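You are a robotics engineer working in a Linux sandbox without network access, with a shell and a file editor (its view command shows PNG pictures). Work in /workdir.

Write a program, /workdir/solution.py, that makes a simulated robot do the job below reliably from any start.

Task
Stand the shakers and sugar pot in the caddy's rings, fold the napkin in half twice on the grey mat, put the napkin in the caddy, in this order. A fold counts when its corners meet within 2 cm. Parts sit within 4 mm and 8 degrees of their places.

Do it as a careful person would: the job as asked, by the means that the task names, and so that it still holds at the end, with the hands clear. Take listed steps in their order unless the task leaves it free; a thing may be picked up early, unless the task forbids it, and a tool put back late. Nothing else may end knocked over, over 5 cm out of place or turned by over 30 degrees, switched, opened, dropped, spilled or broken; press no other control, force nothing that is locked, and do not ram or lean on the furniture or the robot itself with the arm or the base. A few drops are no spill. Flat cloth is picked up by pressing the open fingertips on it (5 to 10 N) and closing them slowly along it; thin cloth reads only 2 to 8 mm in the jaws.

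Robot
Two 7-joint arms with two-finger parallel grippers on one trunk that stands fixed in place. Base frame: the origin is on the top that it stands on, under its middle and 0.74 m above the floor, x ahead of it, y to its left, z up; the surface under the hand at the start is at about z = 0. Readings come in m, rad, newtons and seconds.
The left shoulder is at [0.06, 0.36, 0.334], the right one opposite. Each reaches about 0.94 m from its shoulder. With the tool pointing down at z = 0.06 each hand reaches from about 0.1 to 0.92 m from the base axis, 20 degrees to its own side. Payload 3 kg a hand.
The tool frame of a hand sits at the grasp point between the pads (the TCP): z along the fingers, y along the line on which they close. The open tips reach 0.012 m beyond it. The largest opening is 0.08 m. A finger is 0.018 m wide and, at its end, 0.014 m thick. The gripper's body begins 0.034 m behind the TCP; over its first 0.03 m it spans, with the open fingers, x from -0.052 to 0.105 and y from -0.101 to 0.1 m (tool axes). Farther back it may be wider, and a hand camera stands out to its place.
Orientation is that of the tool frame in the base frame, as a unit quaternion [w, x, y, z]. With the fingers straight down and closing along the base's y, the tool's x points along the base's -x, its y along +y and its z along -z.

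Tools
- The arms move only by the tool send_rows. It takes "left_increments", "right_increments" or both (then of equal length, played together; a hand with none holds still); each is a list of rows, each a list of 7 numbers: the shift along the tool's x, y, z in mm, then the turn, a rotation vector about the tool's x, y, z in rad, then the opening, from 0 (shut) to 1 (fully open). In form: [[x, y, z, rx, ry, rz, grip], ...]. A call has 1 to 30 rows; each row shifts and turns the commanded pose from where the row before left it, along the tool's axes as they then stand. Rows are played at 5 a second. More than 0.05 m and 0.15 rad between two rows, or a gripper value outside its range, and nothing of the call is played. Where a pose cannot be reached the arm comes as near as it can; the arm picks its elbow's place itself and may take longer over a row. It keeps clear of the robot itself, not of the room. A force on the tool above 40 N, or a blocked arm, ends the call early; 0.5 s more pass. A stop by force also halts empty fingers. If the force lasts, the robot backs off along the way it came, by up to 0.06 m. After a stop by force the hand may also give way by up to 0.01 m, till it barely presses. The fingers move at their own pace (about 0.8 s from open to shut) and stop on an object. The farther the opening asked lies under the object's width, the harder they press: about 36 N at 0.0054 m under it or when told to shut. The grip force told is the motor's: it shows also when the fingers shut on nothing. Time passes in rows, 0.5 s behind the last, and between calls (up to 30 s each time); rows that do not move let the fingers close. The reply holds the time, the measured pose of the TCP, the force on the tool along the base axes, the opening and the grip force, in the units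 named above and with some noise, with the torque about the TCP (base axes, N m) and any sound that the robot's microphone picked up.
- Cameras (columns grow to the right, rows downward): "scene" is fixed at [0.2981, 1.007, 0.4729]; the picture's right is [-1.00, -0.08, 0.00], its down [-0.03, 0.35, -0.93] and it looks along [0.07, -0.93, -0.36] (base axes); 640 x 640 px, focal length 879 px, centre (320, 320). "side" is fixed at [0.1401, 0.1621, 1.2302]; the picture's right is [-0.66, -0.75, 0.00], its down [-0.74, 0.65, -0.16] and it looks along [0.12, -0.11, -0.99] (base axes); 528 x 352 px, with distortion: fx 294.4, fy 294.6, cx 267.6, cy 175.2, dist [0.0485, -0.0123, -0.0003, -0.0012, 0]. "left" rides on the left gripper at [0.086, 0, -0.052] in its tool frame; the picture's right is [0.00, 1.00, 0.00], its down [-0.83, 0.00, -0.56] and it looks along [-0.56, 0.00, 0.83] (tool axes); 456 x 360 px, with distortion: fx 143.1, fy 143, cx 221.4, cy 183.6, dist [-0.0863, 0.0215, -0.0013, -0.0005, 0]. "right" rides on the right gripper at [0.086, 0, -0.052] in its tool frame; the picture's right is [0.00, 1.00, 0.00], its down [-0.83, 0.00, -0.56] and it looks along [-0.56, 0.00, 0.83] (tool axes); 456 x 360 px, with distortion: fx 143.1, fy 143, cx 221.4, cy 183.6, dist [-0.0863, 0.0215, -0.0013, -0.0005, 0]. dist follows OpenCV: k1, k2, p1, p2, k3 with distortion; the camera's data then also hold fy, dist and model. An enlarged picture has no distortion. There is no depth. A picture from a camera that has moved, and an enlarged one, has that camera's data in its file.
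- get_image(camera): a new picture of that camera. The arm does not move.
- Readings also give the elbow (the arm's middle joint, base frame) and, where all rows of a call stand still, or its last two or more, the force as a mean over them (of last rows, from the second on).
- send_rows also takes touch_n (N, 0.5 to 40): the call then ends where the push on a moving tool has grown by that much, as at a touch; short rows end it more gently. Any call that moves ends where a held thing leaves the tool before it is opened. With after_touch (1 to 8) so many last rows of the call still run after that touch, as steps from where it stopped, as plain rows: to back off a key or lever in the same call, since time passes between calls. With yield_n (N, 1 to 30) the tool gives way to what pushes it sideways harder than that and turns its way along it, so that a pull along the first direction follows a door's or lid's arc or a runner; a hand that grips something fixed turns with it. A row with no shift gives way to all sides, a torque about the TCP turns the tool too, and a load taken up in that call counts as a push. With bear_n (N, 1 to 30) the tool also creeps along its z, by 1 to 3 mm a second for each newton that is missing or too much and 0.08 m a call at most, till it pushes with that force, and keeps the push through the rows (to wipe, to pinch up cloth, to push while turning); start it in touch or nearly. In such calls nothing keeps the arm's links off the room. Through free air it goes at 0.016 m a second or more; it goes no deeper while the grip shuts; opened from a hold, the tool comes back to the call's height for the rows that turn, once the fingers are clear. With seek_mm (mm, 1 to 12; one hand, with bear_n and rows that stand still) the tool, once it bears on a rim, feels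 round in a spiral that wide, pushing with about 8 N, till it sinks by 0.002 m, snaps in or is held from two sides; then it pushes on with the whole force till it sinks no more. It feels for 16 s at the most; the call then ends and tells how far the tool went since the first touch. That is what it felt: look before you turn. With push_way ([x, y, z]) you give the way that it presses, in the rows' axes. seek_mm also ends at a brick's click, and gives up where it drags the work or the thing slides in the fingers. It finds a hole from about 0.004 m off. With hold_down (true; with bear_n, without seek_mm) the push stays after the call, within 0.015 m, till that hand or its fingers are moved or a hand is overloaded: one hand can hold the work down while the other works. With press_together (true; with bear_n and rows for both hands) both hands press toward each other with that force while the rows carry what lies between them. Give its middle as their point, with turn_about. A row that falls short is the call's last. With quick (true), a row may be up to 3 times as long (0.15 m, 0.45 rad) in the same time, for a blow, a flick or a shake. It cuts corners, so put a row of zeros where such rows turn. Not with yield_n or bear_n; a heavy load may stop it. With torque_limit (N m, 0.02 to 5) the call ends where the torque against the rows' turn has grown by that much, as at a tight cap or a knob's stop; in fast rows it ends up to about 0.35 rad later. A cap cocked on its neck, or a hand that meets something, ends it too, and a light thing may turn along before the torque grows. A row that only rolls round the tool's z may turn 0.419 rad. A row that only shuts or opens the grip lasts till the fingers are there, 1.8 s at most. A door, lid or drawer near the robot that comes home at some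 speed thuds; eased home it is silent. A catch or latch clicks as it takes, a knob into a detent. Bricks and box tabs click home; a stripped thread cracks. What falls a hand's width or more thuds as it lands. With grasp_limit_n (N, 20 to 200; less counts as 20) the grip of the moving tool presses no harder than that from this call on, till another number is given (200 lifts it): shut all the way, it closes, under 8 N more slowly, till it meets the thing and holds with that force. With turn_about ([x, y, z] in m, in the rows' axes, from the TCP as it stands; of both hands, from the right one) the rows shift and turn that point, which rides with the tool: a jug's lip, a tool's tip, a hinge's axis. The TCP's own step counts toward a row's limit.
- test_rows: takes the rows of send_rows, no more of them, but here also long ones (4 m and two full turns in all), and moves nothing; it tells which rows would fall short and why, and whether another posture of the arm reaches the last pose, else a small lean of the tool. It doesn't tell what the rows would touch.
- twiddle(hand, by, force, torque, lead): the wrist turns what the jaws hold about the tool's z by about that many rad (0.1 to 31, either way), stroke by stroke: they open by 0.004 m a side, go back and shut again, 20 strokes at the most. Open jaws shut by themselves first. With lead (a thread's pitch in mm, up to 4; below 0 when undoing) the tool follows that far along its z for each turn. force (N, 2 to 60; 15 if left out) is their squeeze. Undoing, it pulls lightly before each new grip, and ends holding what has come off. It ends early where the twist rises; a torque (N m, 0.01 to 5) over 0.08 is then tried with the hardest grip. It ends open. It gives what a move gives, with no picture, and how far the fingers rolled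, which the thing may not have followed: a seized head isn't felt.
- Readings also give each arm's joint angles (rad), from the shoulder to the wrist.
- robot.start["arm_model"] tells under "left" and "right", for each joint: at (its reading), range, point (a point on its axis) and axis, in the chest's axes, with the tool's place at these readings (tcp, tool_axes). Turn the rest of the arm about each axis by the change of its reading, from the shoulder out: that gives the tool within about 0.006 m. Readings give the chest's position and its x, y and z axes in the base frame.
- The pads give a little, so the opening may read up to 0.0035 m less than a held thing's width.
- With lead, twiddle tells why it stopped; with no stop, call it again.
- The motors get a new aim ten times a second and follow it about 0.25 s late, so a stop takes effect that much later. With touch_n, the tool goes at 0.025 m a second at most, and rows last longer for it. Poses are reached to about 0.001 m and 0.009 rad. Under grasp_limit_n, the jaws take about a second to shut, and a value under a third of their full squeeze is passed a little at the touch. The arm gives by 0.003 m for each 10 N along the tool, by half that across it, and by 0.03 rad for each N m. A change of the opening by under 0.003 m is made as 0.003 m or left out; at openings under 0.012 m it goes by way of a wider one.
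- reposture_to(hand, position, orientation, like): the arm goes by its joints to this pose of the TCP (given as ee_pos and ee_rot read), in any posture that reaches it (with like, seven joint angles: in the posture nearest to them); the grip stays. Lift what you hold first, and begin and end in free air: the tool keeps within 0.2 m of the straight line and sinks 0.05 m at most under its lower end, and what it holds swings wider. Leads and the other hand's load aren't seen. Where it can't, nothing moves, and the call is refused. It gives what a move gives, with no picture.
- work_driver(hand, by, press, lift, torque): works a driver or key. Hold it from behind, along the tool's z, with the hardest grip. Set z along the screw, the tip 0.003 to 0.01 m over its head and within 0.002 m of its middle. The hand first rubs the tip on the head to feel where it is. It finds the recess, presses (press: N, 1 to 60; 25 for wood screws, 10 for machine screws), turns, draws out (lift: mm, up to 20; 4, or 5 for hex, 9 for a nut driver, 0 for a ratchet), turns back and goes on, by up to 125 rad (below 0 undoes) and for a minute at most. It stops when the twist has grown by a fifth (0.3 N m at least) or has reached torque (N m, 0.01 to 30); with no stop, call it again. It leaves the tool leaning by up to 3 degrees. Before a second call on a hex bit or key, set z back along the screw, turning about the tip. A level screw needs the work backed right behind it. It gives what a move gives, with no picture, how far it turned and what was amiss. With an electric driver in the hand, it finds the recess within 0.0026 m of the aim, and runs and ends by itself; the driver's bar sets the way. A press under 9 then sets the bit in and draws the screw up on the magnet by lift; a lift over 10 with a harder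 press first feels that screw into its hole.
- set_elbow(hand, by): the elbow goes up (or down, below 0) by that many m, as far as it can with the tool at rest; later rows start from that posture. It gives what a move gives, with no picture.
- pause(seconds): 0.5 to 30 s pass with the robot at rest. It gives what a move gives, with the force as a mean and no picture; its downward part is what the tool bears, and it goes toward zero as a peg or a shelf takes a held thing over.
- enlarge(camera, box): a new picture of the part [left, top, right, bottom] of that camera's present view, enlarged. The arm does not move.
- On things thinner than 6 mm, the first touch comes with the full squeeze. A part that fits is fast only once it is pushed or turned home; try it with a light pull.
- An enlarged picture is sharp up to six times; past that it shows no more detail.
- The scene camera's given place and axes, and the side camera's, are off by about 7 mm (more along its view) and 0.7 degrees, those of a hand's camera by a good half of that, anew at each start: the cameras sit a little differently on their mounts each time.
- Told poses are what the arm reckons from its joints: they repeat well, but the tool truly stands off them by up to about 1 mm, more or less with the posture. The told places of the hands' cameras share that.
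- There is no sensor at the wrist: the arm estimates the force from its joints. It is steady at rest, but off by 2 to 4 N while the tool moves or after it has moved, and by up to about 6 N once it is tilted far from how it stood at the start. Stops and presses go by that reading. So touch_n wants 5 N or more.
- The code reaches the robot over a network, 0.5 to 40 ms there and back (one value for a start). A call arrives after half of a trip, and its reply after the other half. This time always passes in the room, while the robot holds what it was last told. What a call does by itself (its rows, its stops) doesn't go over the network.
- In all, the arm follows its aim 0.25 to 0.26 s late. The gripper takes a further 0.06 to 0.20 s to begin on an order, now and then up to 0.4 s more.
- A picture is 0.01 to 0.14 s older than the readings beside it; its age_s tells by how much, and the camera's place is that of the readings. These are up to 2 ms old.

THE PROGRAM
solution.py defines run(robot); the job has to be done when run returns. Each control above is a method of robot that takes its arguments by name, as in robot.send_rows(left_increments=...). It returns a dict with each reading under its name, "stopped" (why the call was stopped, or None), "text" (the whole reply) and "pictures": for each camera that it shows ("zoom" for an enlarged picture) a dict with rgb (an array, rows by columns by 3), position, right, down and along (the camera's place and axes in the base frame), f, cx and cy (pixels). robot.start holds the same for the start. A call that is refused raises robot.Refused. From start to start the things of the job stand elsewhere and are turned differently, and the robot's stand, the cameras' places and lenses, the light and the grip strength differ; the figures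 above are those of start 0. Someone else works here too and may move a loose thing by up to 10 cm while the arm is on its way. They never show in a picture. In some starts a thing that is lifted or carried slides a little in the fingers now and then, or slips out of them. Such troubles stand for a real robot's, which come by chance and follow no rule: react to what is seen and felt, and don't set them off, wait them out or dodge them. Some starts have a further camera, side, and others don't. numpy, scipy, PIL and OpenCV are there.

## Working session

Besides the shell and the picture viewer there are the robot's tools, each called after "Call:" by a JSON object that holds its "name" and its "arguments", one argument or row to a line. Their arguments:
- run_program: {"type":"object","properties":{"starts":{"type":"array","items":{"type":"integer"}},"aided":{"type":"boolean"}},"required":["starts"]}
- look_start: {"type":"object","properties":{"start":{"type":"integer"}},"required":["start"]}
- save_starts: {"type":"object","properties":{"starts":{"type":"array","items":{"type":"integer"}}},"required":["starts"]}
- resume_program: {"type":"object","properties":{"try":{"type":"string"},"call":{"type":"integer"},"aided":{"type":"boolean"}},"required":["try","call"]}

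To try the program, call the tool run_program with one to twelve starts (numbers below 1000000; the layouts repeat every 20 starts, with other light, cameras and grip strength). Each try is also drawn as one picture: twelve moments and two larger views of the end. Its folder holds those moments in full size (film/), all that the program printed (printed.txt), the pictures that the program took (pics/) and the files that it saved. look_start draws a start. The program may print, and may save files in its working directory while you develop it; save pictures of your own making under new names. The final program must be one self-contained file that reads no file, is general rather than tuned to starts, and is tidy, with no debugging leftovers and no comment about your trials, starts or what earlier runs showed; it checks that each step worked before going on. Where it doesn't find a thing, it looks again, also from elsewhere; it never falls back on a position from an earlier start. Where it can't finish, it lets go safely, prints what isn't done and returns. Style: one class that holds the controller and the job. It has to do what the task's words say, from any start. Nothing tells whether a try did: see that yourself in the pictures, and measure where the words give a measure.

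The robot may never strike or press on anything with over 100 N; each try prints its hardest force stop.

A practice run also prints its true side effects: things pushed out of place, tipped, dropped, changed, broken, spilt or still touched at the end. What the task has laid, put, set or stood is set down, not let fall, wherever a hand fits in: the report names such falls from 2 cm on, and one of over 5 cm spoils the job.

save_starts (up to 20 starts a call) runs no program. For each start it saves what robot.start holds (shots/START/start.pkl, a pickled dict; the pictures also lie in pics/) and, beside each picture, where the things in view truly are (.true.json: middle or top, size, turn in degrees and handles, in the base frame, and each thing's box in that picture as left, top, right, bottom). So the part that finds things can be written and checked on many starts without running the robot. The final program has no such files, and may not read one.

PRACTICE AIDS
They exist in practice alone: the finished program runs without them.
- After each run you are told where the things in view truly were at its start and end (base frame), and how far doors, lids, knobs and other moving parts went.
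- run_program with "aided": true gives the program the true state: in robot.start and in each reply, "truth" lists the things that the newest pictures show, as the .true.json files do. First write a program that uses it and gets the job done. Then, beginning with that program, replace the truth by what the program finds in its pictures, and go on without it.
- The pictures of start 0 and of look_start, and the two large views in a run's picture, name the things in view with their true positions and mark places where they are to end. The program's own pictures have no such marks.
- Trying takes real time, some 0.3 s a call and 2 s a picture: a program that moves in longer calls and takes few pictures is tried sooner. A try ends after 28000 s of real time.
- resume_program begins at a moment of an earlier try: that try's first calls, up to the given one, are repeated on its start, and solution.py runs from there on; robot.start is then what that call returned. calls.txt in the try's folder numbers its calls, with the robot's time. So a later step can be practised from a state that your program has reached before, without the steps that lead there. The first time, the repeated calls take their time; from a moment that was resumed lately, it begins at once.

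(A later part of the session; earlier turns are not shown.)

```bash
cd /workdir && ls && wc -l src/*.py && cat src/05_const.py && cat src/80_napkin.py
```

```text
base.py
dev.py
e.py
kin.py
ks.py
lg.sh
lib.py
mk.sh
mont.py
mounts018.pkl
nv.py
ortho.py
pics
pk.py
pv.py
runs
shots
solution.py
src
start0
t.py
t_cal.py
v
   11 src/00_head.py
   44 src/05_const.py
   70 src/10_geom.py
  122 src/20_pics.py
  184 src/30_things.py
  115 src/40_napkin.py
   43 src/45_hand.py
  183 src/60_ctrl.py
  250 src/70_stand.py
  322 src/80_napkin.py
 1344 total
OTHER = {"left": "right", "right": "left"}
FULL_OPENING, CLEAR_HEIGHT, STEEP = 0.08, 0.15, 0.9
WRIST_MIDDLE, WRIST_RANGE = {"left": -0.785, "right": 0.785}, 2.7
SURVEY_POSES = (("right", (0.27, 0.24), (0.09, -0.28)), ("right", (0.27, 0.24), (0.05, -0.08)),
                ("left", (0.27, 0.24), (0.15, 0.23)), ("right", (0.3, -0.15), (0.12, -0.15)),
                ("left", (0.45, 0.2), (0.0, 0.12)), ("right", (0.4, -0.15), (0.03, 0.15)))

# The caddy's shape in its own frame: origin in the tray's middle, rings toward -x.
TRAY_HALF, TRAY_WALL, CADDY_FLOOR, CADDY_TOP = 0.1155, 0.004, 0.005, 0.026
RING_WALL = 0.0027
RINGS = (("shaker", (-0.147, -0.0777), 0.019), ("sugar pot", (-0.147, 0.0), 0.026),
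         ("shaker", (-0.147, 0.0777), 0.019))

# Outline (radius, height) of each thing, rims seen from the side, and its coloured band.
THINGS = {
    "shaker": {"radius": 0.017, "hold": 0.049, "band": (0.036, 0.046), "rims": ((0.0158, 0.0555),),
               "outline": ((0.0165, 0.0), (0.017, 0.05), (0.0158, 0.0655), (0.012, 0.07), (0.007, 0.073))},
    "sugar pot": {"radius": 0.024, "hold": 0.046, "band": (0.016, 0.034), "rims": ((0.022, 0.049), (0.022, 0.053)),
                  "outline": ((0.0235, 0.0), (0.024, 0.045), (0.022, 0.053))},
}
THING_TOP = 0.073
ANY_YAW = (None, *np.arange(24) * np.pi / 12)
Thing = namedtuple("Thing", "kind place yaw floor")
Corner = namedtuple("Corner", "point inward merit index")
NAPKIN = 0.335
Grip = namedtuple("Grip", "place inward rotation")
# An edge is pinched with one fingertip on the cloth, FLAP inside the edge and MARGIN from the corner.
FLAP, MARGIN, PINCH_OPENING = 0.03, 0.018, 0.05
# The tool's height with its fingertips on the bare mat, and what each layer of cloth adds.
TIP_HEIGHT, LAYER = 0.012, 0.002
# The wrists' pitch when the hands stand back to back on a short edge.
BACK_TO_BACK = -0.15
# Stations of a hand that lays an edge: how far beyond the edge's place, the fingertips' height, the opening.
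# A pinch folds the edge over, and once let go that strip stands up. It is either stroked down, or taken again by its
# faces, bent the other way and let fall, after which it lies flat.
SET_DOWN = ((-0.053, 0.022, 0.0), (-0.038, 0.005, 0.0))
OPEN_UP = ((-0.038, 0.005, 0.008), (-0.038, 0.005, 0.022))
STROKE = (*[(-0.018, 0.005, 0.06)] * 3, *((-0.014 + 0.004 * k, 0.002, 0.052 - 0.0076 * k) for k in range(6)),
          (0.006, 0.002, 0.014), (0.006, 0.012, 0.014))
TAKE_AGAIN = (*[(-0.031, 0.004, 0.036)] * 3, *((-0.029 + 0.002 * k, 0.003, 0.03 - 0.006 * k) for k in range(5)),
              *[(-0.019, 0.003, 0.0)] * 4)
BEND_BACK = ((-0.019, 0.024, 0.0), (-0.057, 0.024, 0.0), (-0.077, 0.014, 0.0))
BRING_OVER = ((-0.05, 0.044, 0.0), (-0.028, 0.029, 0.0))
LET_FALL = (*[(-0.025, 0.029, 0.012)] * 3, (-0.018, 0.032, 0.045), *[(-0.012, 0.035, 0.08)] * 2)

    # ------------------------------------------------------------ handling cloth

    def on_mat(self, ahead, from_left):
        """The place on the mat that lies so far ahead of its middle and so far in from its left edge."""
        return in_frame(self.mat, (ahead, self.mat[4] / 2 - from_left))

    def lane(self, far, ahead):
        """A place for the napkin's middle line, far in from the mat's left edge and at least so far from the trunk."""
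        return self.on_mat(max(0.035, ahead - self.mat[0]), far)

    def cloth_in(self, view, z):
        return outline_of(view, hide_caddy(view, cloth_mask(view), self.caddy), z)

    def see_napkin(self):
        """The outline of the whole napkin, from above."""
        self.park("left")
        centres = [self.on_mat(-0.1, -0.1), self.on_mat(0.02, 0.2), self.caddy[:2], self.on_mat(-0.05, -0.25),
                   self.on_mat(0.02, 0.38)]
        for centre in centres if self.napkin is None else [self.napkin] + centres:
            for half in (0.27, 0.33):
                stand = np.clip(centre, self.on_mat(-0.03, 0.33), [self.on_mat(0.1, 0.0)[0], self.caddy[1]])
                view = self.look_from_above("right", centre, half, stand - centre + [0.05, 0.0], top=0.02)
                z = LAYER * 2 ** self.folds
                outline = self.cloth_in(view, z)
                if outline is None or area_of(outline) < 0.08 * NAPKIN ** 2:
                    break
                pixels, centre = project(view, at(outline, z)), outline.mean(0)
                if pixels.min() > 3 and np.all(pixels.max(0) < np.array(view["rgb"].shape[1::-1]) - 4):
                    self.napkin = centre
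                    trueK(self, "seen%d" % self.folds, False)
                    return outline
        raise RuntimeError("the napkin wasn't found")

    def edge_grip(self, hand, corner, way, backs):
        """A grip beside a corner, on the edge that leaves it anticlockwise (way 1) or clockwise (-1); None if none.

        The back of the hand faces along that edge (back 1) or the other way (-1).
        """
        along, inward = turned(corner.inward, -way * np.pi / 4), turned(corner.inward, way * np.pi / 4)
        place = corner.point + MARGIN * along + FLAP * inward
        position = at(place - inward * PINCH_OPENING / 2, 0.016)
        if length(position[:2] - self.shoulder[hand][:2]) < 0.37:
            return None
        for pitch in (0.0, 0.25, -0.2):
            for back in backs:
                rotation = pointing_down(heading(back * along), pitch)
                points = position + rotation.apply(hand_points(PINCH_OPENING))
                if self.reaches(hand, position, rotation) and clearance(points, self.posts(None), self.fence()) > 0.003:
                    return Grip(place, inward, rotation)
        return None

    def way_to(self, hand, grip):
        """Poses from where the hand is to above a grip; the turning is done a little short of it."""
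        hover = at(grip.place - PINCH_OPENING / 2 * grip.inward - [0.015, 0.0], 0.08)
        return [(*pose, PINCH_OPENING) for pose in self.route(hand, self.pose(hand), (hover, grip.rotation), CLEAR_HEIGHT)]

    def can_pinch(self, grips):
        return self.feasible({hand: self.way_to(hand, grip) + [astride(grip, 1), (at(grip.place, 0.18),)]
                              for hand, grip in grips.items()})

    def pinch(self, grips, layers):
        """Pick up an edge; a hand that misses it tries again farther in."""
        self.move({hand: self.way_to(hand, grip) for hand, grip in grips.items()})
        for deeper in (0.0, 0.012):
            missing = {hand: grip for hand, grip in grips.items() if not self.holds_cloth(hand)}
            if missing:
                starts = {hand: astride(grip, layers, deeper) for hand, grip in missing.items()}
                self.move({hand: [(position + z * UP, rotation, PINCH_OPENING)
                                  for z in (0.04, 0.03, 0.02, 0.008, 0.004, 0.002)]
                           for hand, (position, rotation) in starts.items()})
                self.close_on_edge(missing)
        self.held = list(grips)
        self.check_hold()

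    def close_on_edge(self, grips):
        """With the open fingertips pressed down astride an edge, bring the outer one slowly to the inner one."""
        for rests in (3, 0, 0):
            widths = {hand: min(PINCH_OPENING, self.width(hand)) for hand in grips}
            parts = np.linspace(0, 1, 2 + int(max(widths.values()) / 0.0065))[1:]
            paths = {hand: [(None,)] * rests + [(self.position(hand) + part * width / 2 * at(grips[hand].inward, 0.0), None,
                                                 (1 - part) * width) for part in parts] for hand, width in widths.items()}
            if self.attempt(self.move, paths, bear_n=7, grasp_limit_n=200):
                break
        self.opening.update(dict.fromkeys(grips, 0.0))
        self.attempt(self.move, {hand: [(self.position(hand) + z * UP,) for z in (0.006, 0.014)] for hand in grips})
        print("pinch", [(self.position(hand), self.width(hand)) for hand in grips])

    def holds_cloth(self, hand):
        return self.opening[hand] == 0 and self.width(hand) > 0.0006

    def check_hold(self):
        if not all(self.holds_cloth(hand) for hand in self.held):
            raise RuntimeError("the napkin isn't in the fingers")

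    def carry(self, grips, stations, floor=0.0, step=0.015):
        """Take the hands through stations: how far inward of their grips, the tips' height over a floor, the opening."""
        self.move({hand: [(at(grip.place + inward * grip.inward, TIP_HEIGHT + floor + z), grip.rotation, *opening)
                          for inward, z, *opening in stations] for hand, grip in grips.items()}, step)
        self.check_hold()

    def drop_edge(self, grips):
        """Set the held edge down on the mat at the grips' places, stroke it down and lift the hands."""
        self.carry(grips, SET_DOWN, LAYER)
        self.held = []
        self.carry(grips, OPEN_UP + STROKE, LAYER, 0.03)
        self.lift_hands(grips)

    def lay_edge(self, grips, floor, target=None):
        """Lay the held edge flat at the grips' places, floor high, and lift the hands.

        Where it is to meet the ends of another edge (target), these are looked at again before it is let go.
        """
        self.carry(grips, SET_DOWN, floor)
        trueK(self, "laid")
        self.held = []
        self.carry(grips, OPEN_UP + TAKE_AGAIN, floor, 0.02)
        print("again", [self.width(hand) for hand in grips])
        trueK(self, "again")
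        self.held = [hand for hand in grips if self.holds_cloth(hand)]
        self.carry(grips, BEND_BACK, floor)
        if target is not None:
            seen = self.corners_near(target, 0.022, 0.06)
            grips = edge_grips([old if new is None else new for old, new in zip(target, seen)], -1)
        self.carry(grips, BRING_OVER, floor)
        self.held = []
        self.carry(grips, LET_FALL, floor)
        self.lift_hands(grips)

    def lift_hands(self, hands):
        """Lift hands from the cloth; the left one backs out from under the right arm as it rises."""
        self.move({hand: [(at(self.position(hand), 0.07),), (at(self.position(hand)[:2] + aside, z),)]
                   for hand, aside, z in (("left", (0.0, 0.12), 0.17), ("right", (-0.02, 0.0), 0.2)) if hand in hands})

    # ------------------------------------------------------------ spreading the napkin

    def novelty(self, point):
        return -0.35 * sum(length(point - place) < 0.04 for place in self.tried)

    def drag_onto_mat(self, corners):
        """Pull the napkin by one corner across the mat."""
        goal = self.on_mat(0.12, 0.4)
        for corner in sorted(corners, key=lambda c: c.inward @ unit(goal - c.point) - c.merit - self.novelty(c.point)):
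            for hand, way in ((hand, way) for hand in HANDS[::-1] for way in (1, -1)):
                grip = self.edge_grip(hand, corner, way, (1, -1))
                if grip:
                    end = goal if hand == "right" else self.on_mat(0.02, 0.3)
                    self.tried.append(corner.point)
                    self.park(OTHER[hand])
                    self.pinch({hand: grip}, 1)
                    onward = unit(end - grip.place)
                    yaw = yaw_of(grip.rotation) + wrap(2 * (heading(onward) - heading(grip.inward))) / 2
                    if not self.reaches(hand, at(end, 0.02), pointing_down(yaw)):
                        yaw = yaw_of(grip.rotation)
                    self.move({hand: [(at(grip.place + 0.03 * onward, 0.06),),
                                      (at(end - 0.03 * onward, 0.05), pointing_down(yaw))]}, 0.03)
                    self.napkin, self.tried = end - 0.2 * onward, []
                    self.drop_edge({hand: Grip(end + 0.038 * onward, onward, pointing_down(yaw))})
                    return
        raise RuntimeError("no corner of the napkin can be reached")

    def corner_pair(self, corners, rim):
        """The two corners likeliest to be neighbours, and grips for both hands at them; None if there are none."""
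        pairs = []
        for first in corners:
            for second in corners:
                span = length(second.point - first.point)
                way = 1 if (second.index - first.index) % rim < rim / 2 else -1
                if 0.23 < span < NAPKIN + 0.035 and unit(second.point - first.point) @ unit([1.0, -1.0]) > -0.35:
                    grips = {"left": self.edge_grip("left", first, way, (1,)),
                             "right": self.edge_grip("right", second, -way, (-1,))}
                    merit = sum(corner.merit + self.novelty(corner.point) for corner in (first, second))
                    if all(grips.values()):
                        pairs.append((merit + 3 * min(span, NAPKIN), (first, second), grips))
        pairs.sort(key=lambda pair: -pair[0])
        return next((pair[1:] for pair in pairs if self.can_pinch(pair[2])), None)

    def swing(self, stations, *arguments, **options):
        """Take both hands through stations: their middle, height, span from left to right hand, and lean apart."""
        def pose(side, middle, z, span, lean):
            rotation = None if lean is None else leaning(pointing_down(heading(span)), lean * (0.85 - 0.15 * side),
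                                                         -side * left_of(span))
            return at(middle + side * span / 2, z), rotation

        self.move({hand: [pose(side, *station) for station in stations] for hand, side in zip(HANDS, (-1, 1))},
                  *arguments, **options)
        self.check_hold()

    def hang(self, grips):
        """Lift the napkin by two pinched corners and pull it taut over the mat's left edge. Returns the hands' span."""
        across, start = direction(self.mat[2]), self.lane(0.02, 0.412)
        span = grips["right"].place - grips["left"].place
        middle, width = grips["left"].place + span / 2, min(length(span), NAPKIN - 0.045) - 0.003
        aside = middle + [0.0, max(0.0, start[1] - 0.07 - grips["left"].place[1])]
        self.swing([(middle, 0.05, span, None), (aside, 0.18, span, None),
                    ((aside + start) / 2, 0.28, width * unit(unit(span) + across), 0.2),
                    (start, 0.37, width * across, 0.35)], 0.035)
        self.swing([(start, 0.37, (NAPKIN - 0.02) * across, None)], touch_n=5)
        span = (length(self.position("right") - self.position("left")) - 0.004) * across
        print("span", span, [self.reading[hand + "_ft_force"] for hand in HANDS])
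        return span

    def lay_out(self, span):
        """Lay the hanging napkin out over the mat from left to right, and let go."""
        end = min(0.335, self.on_mat(0.0, 0.0)[1] - self.shoulder["right"][1] - 0.01)
        self.swing([(self.lane(far, 0.44), z, span, lean) for far, z, lean in
                    ((0.0, 0.35, 0.35), (0.03, 0.315, 0.35), (0.11, 0.27, 0.35), (0.24, 0.12, 0.15),
                     (end - 0.025, 0.05, 0.0))], 0.03)
        self.napkin = self.lane(0.2, 0.44)
        self.tried = [self.lane(end + 0.038, 0.44) + side * (span / 2 + MARGIN * unit(span)) for side in (-1, 1)]
        self.drop_edge(edge_grips(self.tried, -1))

    # ------------------------------------------------------------ folding

    def corners_near(self, expected, reach, half):
        """The ends of the napkin's free edge, each as the hand on its side sees it; None for one that doesn't lie well."""
        along, found = unit(expected[1] - expected[0]), []
        for hand, place, side in zip(HANDS, expected, (-1, 1)):
            outline = self.cloth_in(self.look(hand, place, half), LAYER * (1 + self.folds))
            corners = [corner for corner in ([] if outline is None else corners_of(outline))
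                       if length(corner.point - place) < reach and corner.inward @ (left_of(along) - side * along) > 1.0]
            print("free", hand, (place * 1000).round(), [((c.point * 1000).round(), round(c.merit, 2)) for c in corners])
            best = max(corners, key=lambda corner: corner.merit, default=None)
            found.append(best.point if best and best.merit > 0.2 else None)
        trueK(self, "mid", False)
        return found

    def close_fold(self, target):
        """Bring the held edge down, from the top of its arc, on the ends of the free edge."""
        grips, floor = edge_grips(target, -1), 2 * LAYER * (self.folds + 1)
        self.carry(grips, ((-0.09, 0.075),), floor)
        self.napkin = np.mean(target, 0) - NAPKIN / 4 * grips["left"].inward
        self.lay_edge(grips, floor, target)
        self.folds += 1

    def fold_hanging(self, span):
        """Trail the hanging napkin's lower half onto the mat and lay the held edge back on the free one.

        Returns False, with the napkin hanging again, if its free corners don't lie well.
        """
        far = min(0.33, self.on_mat(0.0, 0.0)[1] - self.shoulder["right"][1] + 0.02)
        self.swing([(self.lane(far - back, ahead), z, span, lean) for back, ahead, z, lean in
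                    ((0.215, 0.412, 0.36, 0.5), (0.0, 0.412, 0.355, 0.5), (0.025, 0.405, 0.315, 0.5),
                     (0.115, 0.385, 0.28, 0.45), (0.265, 0.385, 0.2, 0.2), (0.295, 0.385, 0.115, 0.0),
                     (0.25, 0.385, 0.125, 0.0), (0.195, 0.385, 0.11, 0.0))], 0.026)
        expected = [self.lane(far - 0.07, 0.395) + side * unit(span) * NAPKIN / 2 for side in (-1, 1)]
        target = self.corners_near(expected, 0.06, 0.11)
        if any(corner is None for corner in target) or length(target[1] - target[0]) < 0.92 * NAPKIN:
            self.swing([(self.lane(0.04, 0.412), 0.37, span, 0.35)], 0.03)
            return False
        self.close_fold(target)
        return True

    def fold_once(self, outline):
        """Bring the napkin a stage nearer to its first fold: onto the mat, spread out, or folded."""
        corners = corners_of(outline)
        share = area_of(outline) / NAPKIN ** 2
        print("open", round(share, 2), [((c.point * 1000).round().astype(int).tolist(), round(c.merit, 2)) for c in corners])
        pair = self.corner_pair(corners, len(outline)) if share > 0.33 else None
        if pair is None:
            return self.drag_onto_mat(corners)
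        (first, second), grips = pair
        clean = (min(first.merit, second.merit) > 0.45 and length(second.point - first.point) > NAPKIN - 0.025
                 and grips["left"].inward[1] < -0.8)
        self.tried += [first.point, second.point]
        self.pinch(grips, 1 if clean else 2.5)
        span = self.hang(grips)
        if not (clean and (self.fold_hanging(span) or self.fold_hanging(span))):
            self.lay_out(span)

    def fold_again(self, corners):
        """Fold the far end of the halved napkin onto its near end, after drawing that away from the trunk."""
        grips = edge_grips(corners[[2, 1]], -1, FLAP)
        self.pinch(grips, 2)
        trueK(self, "held")
        near, inward, place = corners[[3, 0]], grips["right"].inward, grips["right"].place
        top = place[0] - min(self.fence() - 0.11, 0.6)
        self.carry(grips, ((0.0, 0.02), (top, 0.19), (top + 0.025, 0.115), (top + 0.07, 0.1)))
        expected = near - ((near - place) @ inward - top - 0.2)[:, None] * inward
        _, corner = self.corners_near(expected, 0.06, 0.11)
        if corner is None:
            raise RuntimeError("the near end of the napkin doesn't lie well")
        self.close_fold([corner + corners[2] - corners[1], corner])

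    def put_in_caddy(self, corners):
        """Lift the folded napkin by its open edge and trail it into the tray."""
        half = length(corners[3] - corners[0]) / 2
        ends = edge_grips([in_frame(self.caddy, (0.073, side * half)) for side in (1, -1)], 1)
        grips = edge_grips(corners[[3, 0]], 1, FLAP + 0.005)
        self.pinch(grips, 4)
        trueK(self, "held")
        self.carry(grips, ((0.0, 0.02), (0.05, 0.1), (0.08, 0.23)), step=0.02)
        self.carry(ends, ((-0.17, 0.23),), step=0.025)
        self.carry(ends, ((-0.17, 0.155), (-0.145, 0.125), (-0.085, 0.07)), step=0.012)
        self.napkin = self.caddy[:2]
        self.lay_edge(ends, CADDY_FLOOR + 4 * LAYER)

    def in_caddy(self, outline):
        """Whether an outline is that of the folded napkin, lying within the tray's walls."""
        box = bounding_box(outline)
        reach = np.abs(turned(outline - self.caddy[:2], -self.caddy[2])).max()
        print("tray", box, reach, area_of(outline) / NAPKIN ** 2)
        return reach < TRAY_HALF + 0.003 and area_of(outline) > max(0.14 * NAPKIN ** 2, 0.75 * box[3] * box[4])

    def serve_napkin(self):
        for _ in range(8):
            try:
                outline = self.see_napkin()
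                if self.folds == 2 and self.in_caddy(outline):
                    return
                if self.folds and not is_folded(outline, self.folds):
                    raise RuntimeError("bad fold")
                    self.folds = 0
                if self.folds == 0:
                    self.fold_once(outline)
                else:
                    keep(self)
                    (self.fold_again, self.put_in_caddy)[self.folds - 1](quadrangle(outline))
            except RuntimeError as trouble:
                print(f"Trouble: {trouble}")
                raise
        raise RuntimeError("the napkin isn't folded and in the caddy")
```

```bash
cd /workdir && cat src/00_head.py src/10_geom.py src/20_pics.py src/40_napkin.py src/45_hand.py src/60_ctrl.py
```

```text
"""Set the caddy: shakers and sugar pot into their rings, then the napkin, folded twice, into the tray."""
from collections import namedtuple

import cv2
import numpy as np
from scipy import ndimage
from scipy.optimize import least_squares, minimize
from scipy.spatial.transform import Rotation

HANDS = ("left", "right")
UP = np.array([0.0, 0.0, 1.0])


# ---------------------------------------------------------------- geometry

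def unit(v):
    v = np.asarray(v, float)
    return v / (np.linalg.norm(v, axis=-1, keepdims=True) + 1e-12)


def length(v):
    return float(np.linalg.norm(v))


def heading(v):
    return float(np.arctan2(v[1], v[0]))


def direction(angle):
    return np.stack([np.cos(angle), np.sin(angle)], -1)


def left_of(v):
    return np.array([-v[1], v[0]])


def wrap(angle):
    return (angle + np.pi) % (2 * np.pi) - np.pi


def at(xy, z):
    """Points of the plane, put at a height."""
    xy = np.asarray(xy, float)[..., :2]
    return np.concatenate([xy, np.broadcast_to(z, xy.shape[:-1])[..., None]], -1)


def pointing_down(yaw=0.0, pitch=0.0):
    """Tool orientation; its back faces yaw (the camera the other way) and the wrist leans back by pitch."""
    return Rotation.from_euler("ZY", [yaw, pitch]) * Rotation.from_matrix(np.diag([-1.0, 1.0, -1.0]))


def leaning(rot, angle, toward):
    """The same tool orientation with the wrist leant toward a level direction."""
    return Rotation.from_rotvec(angle * at(left_of(unit(toward)), 0.0)) * rot


def in_frame(frame, local):
    """Base-frame place of points given in a level frame (x, y, angle)."""
    along = direction(frame[2])
    local = np.asarray(local, float)
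    return frame[:2] + local[..., :1] * along + local[..., 1:] * left_of(along)


def turned(v, angle):
    return in_frame(np.array([0.0, 0.0, angle]), v)


def rectangle(box):
    """Corners, anticlockwise, of (x, y, angle, length, width)."""
    along = direction(box[2])
    signs = np.array([[-1, -1], [1, -1], [1, 1], [-1, 1]]) / 2
    return np.array(box[:2]) + signs[:, :1] * box[3] * along + signs[:, 1:] * box[4] * left_of(along)


def bounding_box(points):
    """Smallest (x, y, angle, length, width) round some points, with the angle nearest to the base's x."""
    centre, size, angle = cv2.minAreaRect(np.float32(points) * 1000)
    quarters = round(angle / 90)
    size = size[::-1] if quarters % 2 else size
    return np.array([centre[0] / 1000, centre[1] / 1000, np.radians(angle - 90 * quarters),
                     size[0] / 1000, size[1] / 1000])


# ---------------------------------------------------------------- pictures

def make_view(picture, mount=np.zeros(6)):
    """A picture with its camera, corrected by the mount's error (shift, turn) in the camera's own axes."""
    axes = np.array([picture["right"], picture["down"], picture["along"]], float).T
    return {"picture": picture, "rgb": np.float32(picture["rgb"]), "f": picture["f"],
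            "centre": np.array([picture["cx"], picture["cy"]]) - 0.5,
            "eye": np.array(picture["position"]) + axes @ mount[:3],
            "axes": axes @ Rotation.from_rotvec(mount[3:]).as_matrix()}


def project(view, points):
    local = (points - view["eye"]) @ view["axes"]
    return view["f"] * local[..., :2] / np.maximum(local[..., 2:], 1e-4) + view["centre"]


def on_plane(view, pixels, z=0.0):
    rays = at((pixels - view["centre"]) / view["f"], 1.0) @ view["axes"].T
    return (view["eye"] + rays * ((z - view["eye"][2]) / rays[..., 2:]))[..., :2]


def sample(image, pixels):
    """The picture's values at any array of pixel places; NaN outside of it."""
    flat = np.float32(np.clip(pixels, -1e4, 1e4)).reshape(-1, 2)
    padded = np.concatenate([flat, np.zeros((-len(flat) % 1024, 2), np.float32)]).reshape(-1, 1024, 2)
    values = cv2.remap(image, padded, None, cv2.INTER_LINEAR, borderMode=cv2.BORDER_CONSTANT,
                       borderValue=(np.nan,) * 4)
    return values.reshape((-1,) + image.shape[2:])[:len(flat)].reshape(pixels.shape[:-1] + image.shape[2:])


def floor_grid(low, high, cell):
    return np.stack(np.meshgrid(np.arange(low[0], high[0], cell), np.arange(low[1], high[1], cell),
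                                indexing="ij"), -1)


def log_colour(view, blur):
    return np.log(cv2.GaussianBlur(view["rgb"], (0, 0), blur) + 6.0)


def largest_blob(mask):
    labels, count = ndimage.label(mask)
    if count == 0:
        return mask
    return labels == 1 + np.argmax(np.bincount(labels.ravel())[1:])


def disc(radius):
    return cv2.getStructuringElement(cv2.MORPH_ELLIPSE, (2 * radius + 1, 2 * radius + 1))


def opened(mask, radius):
    return cv2.morphologyEx(np.uint8(mask), cv2.MORPH_OPEN, disc(radius)) > 0


def closed(mask, radius):
    return cv2.morphologyEx(np.uint8(mask), cv2.MORPH_CLOSE, disc(radius)) > 0


def steps_across(view, image, points, normals, reach, least):
    """Pixels where the image rises most steeply near 3D points along their normals, and which were found."""
    offsets = np.arange(-reach, reach + 1e-6, 0.0005)
    profiles = sample(image, project(view, points[:, None] + offsets[:, None] * normals[:, None]))
    slopes = np.nan_to_num(profiles[:, 4:] - profiles[:, :-4])
    best = np.clip(np.argmax(slopes, 1), 1, slopes.shape[1] - 2)
    before, peak, after = (slopes[np.arange(len(best)), best + k] for k in (-1, 0, 1))
    shift = np.clip((after - before) / (2 * (2 * peak - before - after) + 1e-9), -1, 1)
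    found = (peak > least) & (peak >= np.maximum(before, after))
    return project(view, points + (offsets[best + 2] + 0.0005 * shift)[:, None] * normals), found


# ---------------------------------------------------------------- the mat, and the cameras' mounts

def find_mat(view):
    """The big patch that is bluer than the table, as a box; None if there is none."""
    grid = floor_grid((0.0, -0.8), (0.85, 0.3), 0.003)
    colour = sample(log_colour(view, 1.5), project(view, at(grid, 0.0)))
    blue, green = colour[..., 2] - colour[..., 0], colour[..., 1] - (colour[..., 0] + colour[..., 2]) / 2
    plain = (np.abs(blue) < 0.45) & (np.abs(green) < 0.16)
    if plain.sum() < 5000:
        return None
    level = cv2.threshold(np.uint8((blue[plain] + 0.5) * 255), 0, 255, cv2.THRESH_OTSU)[0] / 255 - 0.5
    blob = largest_blob(opened(closed(plain & (blue > level), 2), 12))
    if blob.sum() < 5000:
        return None
    box = bounding_box(grid[blob])
    return box if blob.sum() * 0.003 ** 2 > 0.7 * box[3] * box[4] else None


def fit_mounts(pictures, mat):
    """Fit the mat's box and each hand camera's mount to the mat's edges in (hand, picture) pairs."""
    def mount(x, hand):
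        return x[5:11] if hand == "left" else x[11:17]

    def sides(box):
        corners = rectangle(box)
        edges = np.roll(corners, -1, 0) - corners
        return corners, edges, unit(edges[:, ::-1] * [1, -1])

    def misses(x, seen):
        corners, _, normals = sides(x[:5])
        off = [((on_plane(make_view(picture, mount(x, hand)), pixels) - corners[side]) * normals[side]).sum(1)
               for hand, picture, pixels, side in seen]
        return np.concatenate(off + [x[5:] * np.tile([0.05] * 3 + [0.03] * 3, 2)]) * 1000

    x = np.r_[mat, np.zeros(12)]
    side = np.repeat(np.arange(4), 40)
    part = np.tile(np.linspace(0.04, 0.96, 40), 4)[:, None]
    for reach in (0.03, 0.01, 0.004):
        corners, edges, normals = sides(x[:5])
        seen = []
        for hand, picture in pictures:
            view = make_view(picture, mount(x, hand))
            grey = cv2.GaussianBlur(view["rgb"].mean(2), (0, 0), 0.8)
            pixels, found = steps_across(view, grey, at(corners[side] + part * edges[side], 0.0),
                                         at(normals[side], 0.0), reach, 8.0)
            seen.append((hand, {**picture, "rgb": 0}, pixels[found], side[found]))
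        x = least_squares(misses, x, args=(seen,), loss="soft_l1" if reach > 0.02 else "cauchy",
                          f_scale=reach * 120, x_scale=0.003, max_nfev=25).x
    share = np.sum(np.abs(misses(x, seen)[:-12]) < 1.0) / (len(side) * len(pictures))
    return x[:5], {hand: mount(x, hand) for hand in HANDS}, share


# ---------------------------------------------------------------- the napkin

def cloth_mask(view):
    """The pixels that have the napkin's yellow."""
    tint = tints(view, 0.7)
    return (tint[..., 1] > 0.42) & (tint[..., 0] < 0.1 + 0.2 * tint[..., 1])


def hide_caddy(view, mask, caddy):
    """A mask without the pixels that the caddy's rings and walls cover, or their mirror image in its floor."""
    mask, side = np.uint8(mask), 2 * TRAY_HALF + 0.006
    boxes = [(*in_frame(caddy, (-0.145, 0.0)), caddy[2], 0.072, 0.212)]
    boxes += [(*caddy[:2] + (TRAY_HALF - TRAY_WALL / 2) * direction(angle), angle, TRAY_WALL + 0.006, side)
              for angle in caddy[2] + np.arange(4) * np.pi / 2]
    for box in boxes:
        corners = np.concatenate([at(rectangle(box), z) for z in (2 * CADDY_FLOOR - CADDY_TOP, CADDY_TOP)])
        cv2.fillConvexPoly(mask, cv2.convexHull(np.int32(project(view, corners).round().clip(-5000, 5000))), 0)
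    return mask > 0


def outline_of(view, mask, z):
    """The rim of the largest patch of a mask, laid on a level plane: anticlockwise, a point to the millimetre."""
    patch = largest_blob(opened(closed(mask, 1), 1))
    if patch.sum() < 300:
        return None
    fine = cv2.resize(cv2.GaussianBlur(np.float32(patch), (0, 0), 0.7), None, fx=2, fy=2) > 0.5
    rim = max(cv2.findContours(np.uint8(fine), cv2.RETR_EXTERNAL, cv2.CHAIN_APPROX_NONE)[0], key=len)[:, 0]
    rim = on_plane(view, ndimage.gaussian_filter1d(rim / 2 - 0.25, 1.5, axis=0, mode="wrap"), z)
    rim = rim if cv2.contourArea(np.float32(rim), True) > 0 else rim[::-1]
    along = np.r_[0.0, np.cumsum(np.linalg.norm(np.diff(rim, axis=0), axis=1))]
    return np.stack([np.interp(np.arange(0, along[-1], 0.001), along, axis) for axis in rim.T], 1)


def area_of(outline):
    return cv2.contourArea(np.float32(outline))


def corners_of(outline):
    """The outline's points, in their order, each with its inward direction and how like a cloth's corner it is."""
    def bend(span):
        ahead, behind = np.roll(outline, -span, 0) - outline, outline - np.roll(outline, span, 0)
        return wrap(np.arctan2(*ahead.T[::-1]) - np.arctan2(*behind.T[::-1]))

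    def leg(index, way):
        points = outline[(index + way * np.arange(4, 26)) % len(outline)]
        return points.mean(0), unit(points[-6:].mean(0) - points[:6].mean(0))

    sharpness = bend(10) + bend(24)
    hull = cv2.convexHull(np.float32(outline))
    corners = []
    for index in np.flatnonzero((sharpness == ndimage.maximum_filter1d(sharpness, 50, mode="wrap")) & (sharpness > 1.3)):
        (a, ahead), (b, behind) = leg(index, 1), leg(index, -1)
        angle = np.arccos(np.clip(ahead @ behind, -1, 1))
        inward, point = unit(ahead + behind), outline[index]
        blunt = 0.01
        if 0.6 < angle < 2.4:
            meet = a + np.linalg.solve(np.array([ahead, -behind]).T, b - a)[0] * ahead
            blunt = length(meet - point)
            point = meet if blunt < 0.004 else point
        sunk = max(0.0, cv2.pointPolygonTest(hull, tuple(point), True))
        flaws = np.array([(angle - np.pi / 2) / 0.6, (bend(45)[index] - np.pi / 2) / 0.9, blunt / 0.006, sunk / 0.02])
        corners.append(Corner(point, inward, np.exp(-flaws @ flaws), index))
    return corners


def corner_toward(outline, outward):
    """Where the edges meet at the corner that lies farthest in a direction, whatever the tip itself does."""
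    tip = np.argmax(outline @ outward)
    legs = [outline[(tip + way * np.arange(14, 60)) % len(outline)] for way in (1, -1)]
    ways = [unit(leg[-15:].mean(0) - leg[:15].mean(0)) for leg in legs]
    if abs(ways[0] @ ways[1]) > 0.6:
        return outline[tip]
    reach = np.linalg.solve(np.array([ways[0], -ways[1]]).T, legs[1].mean(0) - legs[0].mean(0))[0]
    return legs[0].mean(0) + reach * ways[0]


def quadrangle(outline):
    """The corners of a folded napkin: near right, far right, far left, near left."""
    angle = bounding_box(outline)[2]
    return np.array([corner_toward(outline, direction(angle + k * np.pi / 4)) for k in (-3, -1, 1, 3)])


def sides_of(points):
    return np.linalg.norm(np.roll(points, -1, 0) - points, axis=1)


def is_folded(outline, folds):
    """Whether an outline is that of the napkin folded in half once or twice, with its corners together."""
    corners = quadrangle(outline)
    excess = sides_of(corners) - NAPKIN * np.array([1 / folds, 0.5] * 2)
    print("shape", folds, (corners * 1000).round().astype(int).tolist(), (excess * 1000).round(), round(area_of(outline) / area_of(corners), 3))
    return -0.03 < excess.min() and excess.max() < 0.025 and abs(area_of(outline) / area_of(corners) - 1) < 0.1


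def edge_grips(ends, side, flap=0.0):
    """Grips for the left and right hand at the ends of an edge, facing to its left (side 1) or right (-1).

    On a short edge the hands stand back to back.
    """
    along = unit(ends[1] - ends[0])
    inward = side * left_of(along)
    if length(ends[1] - ends[0]) > 0.25:
        rotations = [pointing_down(heading(along))] * 2
    else:
        rotations = [pointing_down(heading(back * along), BACK_TO_BACK) for back in (1, -1)]
    return {hand: Grip(end + way * MARGIN * along + flap * inward, inward, rotation)
            for hand, end, way, rotation in zip(HANDS, ends, (1, -1), rotations)}


def astride(grip, layers, deeper=0.0):
    """The pose with the open fingertips down astride an edge: the inner one on the cloth, the outer one on the mat."""
    return (at(grip.place + (deeper - PINCH_OPENING / 2) * grip.inward, TIP_HEIGHT + LAYER * layers),
            leaning(grip.rotation, 0.02 * layers, -grip.inward))


# ---------------------------------------------------------------- the hand's room

def hand_points(opening):
    """Points on the fingers, body, camera and wrist, in the tool frame."""
    def block(xs, ys, zs):
        return np.stack(np.meshgrid(xs, ys, zs), -1).reshape(-1, 3)

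    across = np.linspace(-0.101, 0.101, 15)
    parts = [block((-0.009, 0.009), np.outer((-1, 1), (opening / 2, opening / 2 + thick)).ravel(), z)
             for z, thick in ((0.012, 0.014), (-0.011, 0.02), (-0.034, 0.028))]
    parts += [block((-0.02, 0.0, 0.02), across, -0.034), block((-0.032, 0.032), across, (-0.05, -0.08, -0.11)),
              block(-0.052, (-0.02, 0.02), (-0.05, -0.085)),
              block((0.05, 0.07, 0.088, 0.105), (-0.015, 0.015), (-0.047, -0.066))]
    parts += [circle(np.zeros(2), 0.05, z, 10)[0] for z in (-0.12, -0.17, -0.22, -0.27)]
    return np.concatenate(parts)


def clearance(points, posts, fence):
    """Least distance of some points from upright posts (x, y, radius, bottom, top) and from the plane x = fence."""
    posts = np.asarray(posts, float)[:, None]
    beside = np.linalg.norm(points[:, :2] - posts[..., :2], axis=2) - posts[..., 2]
    above = np.maximum(points[:, 2] - posts[..., 4], posts[..., 3] - points[:, 2])
    return min(np.maximum(beside, above).min(), fence - points[:, 0].max())


def swept(points, poses):
    """Where points of the tool frame pass on the way through poses (position, rotation)."""
    passed = []
    for (a, first), (b, second) in zip(poses, poses[1:]):
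        swing = (first.inv() * second).as_rotvec()
        for part in np.linspace(0, 1, 2 + int(length(b - a) / 0.015 + length(swing) / 0.15)):
            passed.append(a + part * (b - a) + (first * Rotation.from_rotvec(part * swing)).apply(points))
    return np.concatenate(passed)


def backed_off(position, rotation, distance=0.1):
    return position - rotation.apply(distance * UP)


def yaw_of(rotation):
    return heading(rotation.apply([-1.0, 0.0, 0.0]))


class CaddyJob:
    """The controller of the two arms and their cameras, and the steps of the job."""

    def __init__(self, robot):
        self.robot = robot
        self.reading = start = robot.start
        self.opening = {hand: FULL_OPENING for hand in HANDS}
        self.shoulder = {hand: np.add(start["arm_model"][hand]["point"][0], start["chest position"]) for hand in HANDS}
        self.lens = {hand: (start["pictures"][hand], *self.pose(hand)) for hand in HANDS}
        self.mount = {hand: np.zeros(6) for hand in HANDS}
        self.mat = self.caddy = self.napkin = None
        self.loose, self.held = [], []
        self.filled = set()
        self.folds = 0
        self.tried = []

    # ------------------------------------------------------------ moving

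    def position(self, hand):
        return np.array(self.reading[hand + "_ee_pos"])

    def rotation(self, hand):
        return Rotation.from_quat(np.roll(self.reading[hand + "_ee_rot"], -1))

    def width(self, hand):
        return self.reading[hand + "_grip_width"]

    def bearing(self, hand, place):
        """The direction in which a place lies from the hand's shoulder."""
        return heading(place[:2] - self.shoulder[hand][:2])

    def wrist_turn(self, hand, place, yaw):
        """How far the wrist is turned from the middle of its range with the hand's back facing yaw."""
        return wrap(yaw - self.bearing(hand, place) - WRIST_MIDDLE[hand])

    def reaches(self, hand, position, rotation):
        """A quick estimate of whether the arm can take a pose."""
        wrist = backed_off(position, rotation, 0.207) - self.shoulder[hand]
        turn = self.wrist_turn(hand, position, yaw_of(rotation))
        apart = length((position - self.shoulder[OTHER[hand]])[:2])
        return length(wrist) < 0.79 and length(wrist[:2]) > 0.33 and abs(turn) < WRIST_RANGE and apart > 0.26

    def rows_for(self, paths, step, turn):
        """Rows that take hands together through waypoints (position, rotation, opening), and where each row ends.

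        None keeps a part of a waypoint as it was.
        """
        now = {hand: (*self.pose(hand), self.opening[hand]) for hand in paths}
        rows, places = ({hand: [] for hand in paths} for _ in range(2))
        for leg in zip(*paths.values()):
            goal = {hand: [old if new is None else new for old, new in zip(now[hand], (*point, None, None))]
                    for hand, point in zip(paths, leg)}
            shift = {hand: goal[hand][0] - now[hand][0] for hand in paths}
            swing = {hand: (now[hand][1].inv() * goal[hand][1]).as_rotvec() for hand in paths}
            count = int(np.ceil(max(max(length(shift[hand]) / step, length(swing[hand]) / turn, 1) for hand in paths)))
            for hand in paths:
                for k, opening in enumerate(np.linspace(now[hand][2], goal[hand][2], count + 1)[1:]):
                    rotation = now[hand][1] * Rotation.from_rotvec(swing[hand] * k / count)
                    rows[hand].append([*rotation.inv().apply(shift[hand]) * 1000 / count, *swing[hand] / count,
                                       np.clip(opening / FULL_OPENING, 0, 1)])
                    places[hand].append(now[hand][0] + shift[hand] * (k + 1) / count)
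            now = goal
        return {hand: np.array(rows[hand]) for hand in paths}, places

    def move(self, paths, step=0.045, turn=0.14, **options):
        """Play waypoints. Returns whether an asked-for touch ended the move; any other stop is an error."""
        rows, places = self.rows_for(paths, step, turn)
        for first in range(0, len(next(iter(rows.values()))), 30):
            part = {hand: rows[hand][first:first + 30] for hand in paths}
            self.reading = self.robot.send_rows(**{hand + "_increments": part[hand].tolist() for hand in paths},
                                                **options)
            self.opening.update({hand: part[hand][-1, 6] * FULL_OPENING for hand in paths})
            stopped = self.reading["stopped"]
            if stopped and ("as was asked" in stopped or "seek_mm" in options):
                return True
            if stopped:
                raise RuntimeError(stopped)
            if any(length(self.position(hand) - places[hand][first:first + 30][-1]) > 0.012 for hand in paths):
                raise RuntimeError("an arm fell short of its aim")
        return False

    def route(self, hand, start, end, height):
        """Poses from one to another: up to a height, across with the wrist turning inside its range, and down."""
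        shoulder = self.shoulder[hand]
        first, last = (at(position, max(position[2], height)) for position, _ in (start, end))
        yaws = [self.bearing(hand, position) + WRIST_MIDDLE[hand] + self.wrist_turn(hand, position, yaw_of(rotation))
                for position, rotation in (start, end)]
        leans = [Rotation.from_euler("z", -yaw) * rotation for yaw, (_, rotation) in zip(yaws, (start, end))]
        halfway = Rotation.from_euler("z", np.mean(yaws)) * Rotation.concatenate(leans).mean()
        middle = (first + last) / 2 - shoulder
        middle[:2] *= max(1.0, min(0.42, *(length((p - shoulder)[:2]) for p in (first, last))) / length(middle[:2]))
        return [(first, start[1]), (shoulder + middle, halfway), (last, end[1]), end]

    def pose(self, hand):
        return self.position(hand), self.rotation(hand)

    def travel(self, hand, position, rotation, opening=None, height=CLEAR_HEIGHT, step=0.045):
        up, across, *down = self.route(hand, self.pose(hand), (position, rotation), height)
        self.move({hand: [up, (*across, opening), *down]}, step)

    def lower(self, hand, height, force=6):
        """Go straight down toward a height until the tool or its load touches; whether it did."""
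        return self.move({hand: [(at(self.position(hand), height),)]}, touch_n=force)

    def feasible(self, paths):
        rows, _ = self.rows_for(paths, 0.2, 0.6)
        reply = self.robot.test_rows(**{hand + "_increments": rows[hand].tolist() for hand in paths})
        return "fall short" not in reply["text"]

    def set_opening(self, openings, **options):
        self.move({hand: [(None, None, opening)] * 3 for hand, opening in openings.items()}, **options)

    def attempt(self, step, *arguments, **options):
        """Run a step; whether it went through without trouble."""
        try:
            step(*arguments, **options)
        except (RuntimeError, self.robot.Refused) as trouble:
            print(f"Trouble: {trouble}")
            return False
        return True

    def settle_at(self, hand, position, rotation, opening):
        """Go to a pose in free air and see to it that the elbow stands upright there."""
        there = (length(self.position(hand) - position) < 0.02
                 or self.attempt(self.travel, hand, position, rotation, opening))
        if not there or np.abs(self.reading[hand + "_joint angles"])[[2, 4]].max() > 0.3:
            turn = self.wrist_turn(hand, position, yaw_of(rotation)) + WRIST_MIDDLE[hand]
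            mirror = -1.0 if hand == "left" else 1.0
            self.reading = self.robot.reposture_to(
                hand=hand, position=position.tolist(), orientation=np.roll(rotation.as_quat(), 1).tolist(),
                like=[mirror * self.bearing(hand, position), 0.0, 0.0, 2.4, 0.0, 0.9, -mirror * turn])

    def park(self, hand):
        """Take a hand out of the other's way."""
        outward = 0.6 if hand == "left" else -0.6
        self.settle_at(hand, at(self.shoulder[hand][:2] + 0.38 * direction(outward), 0.3), pointing_down(outward),
                       FULL_OPENING)

    # ------------------------------------------------------------ looking

    def look(self, hand, centre, half, top=0.0):
        """An enlarged view, by a hand's camera, of the box round a place on the table."""
        picture, position, rotation = self.lens[hand]
        points = np.array([at(centre[:2] + half * np.array([x, y]), z)
                           for x in (-1, 0, 1) for y in (-1, 0, 1) for z in (0.0, top)])
        as_at_start = position + (rotation * self.rotation(hand).inv()).apply(points - self.position(hand))
        lens = make_view(picture)
        rays = np.clip((project(lens, as_at_start) - lens["centre"]) / lens["f"], -2, 2)
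        square = (rays ** 2).sum(1, keepdims=True)
        pixels = lens["centre"] + lens["f"] * rays * (1 + picture["dist"][0] * square + picture["dist"][1] * square ** 2)
        size = np.array(picture["rgb"].shape[1::-1])
        low = np.clip(pixels.min(0), 0, size - 40)
        box = np.r_[low, np.clip(pixels.max(0), low + 40, size)]
        zoom = self.robot.enlarge(camera=hand, box=box.astype(int).tolist())["pictures"]["zoom"]
        return make_view(zoom, self.mount[hand])

    def look_from_above(self, hand, centre, half, shift=(0.05, 0.0), yaw=0.0, pitch=0.3, top=0.0):
        self.travel(hand, at(centre[:2] + np.array(shift), 0.33), pointing_down(yaw, pitch), FULL_OPENING)
        return self.look(hand, centre, half, top)

    def find_workplace(self):
        """Find the mat, and learn from its edges how the hands' cameras sit on their mounts."""
        self.park("left")
        for centre in ((0.4, -0.25), (0.4, -0.05), (0.4, -0.45), (0.35, 0.1)):
            mat = find_mat(self.look_from_above("right", np.array(centre), 0.45))
            if mat is not None:
                break
        else:
            raise RuntimeError("the mat wasn't found")
        pictures = []
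        for hand, shift, yaw, pitch in (("right", (0.1, -0.11), 0.0, 0.45), ("right", (0.1, 0.13), 0.0, 0.35),
                                        ("right", (0.05, 0.08), np.pi / 2, 0.45), ("left", (0.02, 0.23), 0.0, 0.3),
                                        ("left", (0.02, 0.13), -np.pi / 2, 0.3)):
            if hand == "left":
                self.park("right")
            view = self.look_from_above(hand, mat, mat[3:] / 2 + 0.05, shift, yaw, pitch)
            pictures.append((hand, view["picture"]))
        self.mat, self.mount, share = fit_mounts(pictures, mat)
        if share < 0.4:
            raise RuntimeError("the mat's edges weren't seen clearly")
        self.park("left")
```

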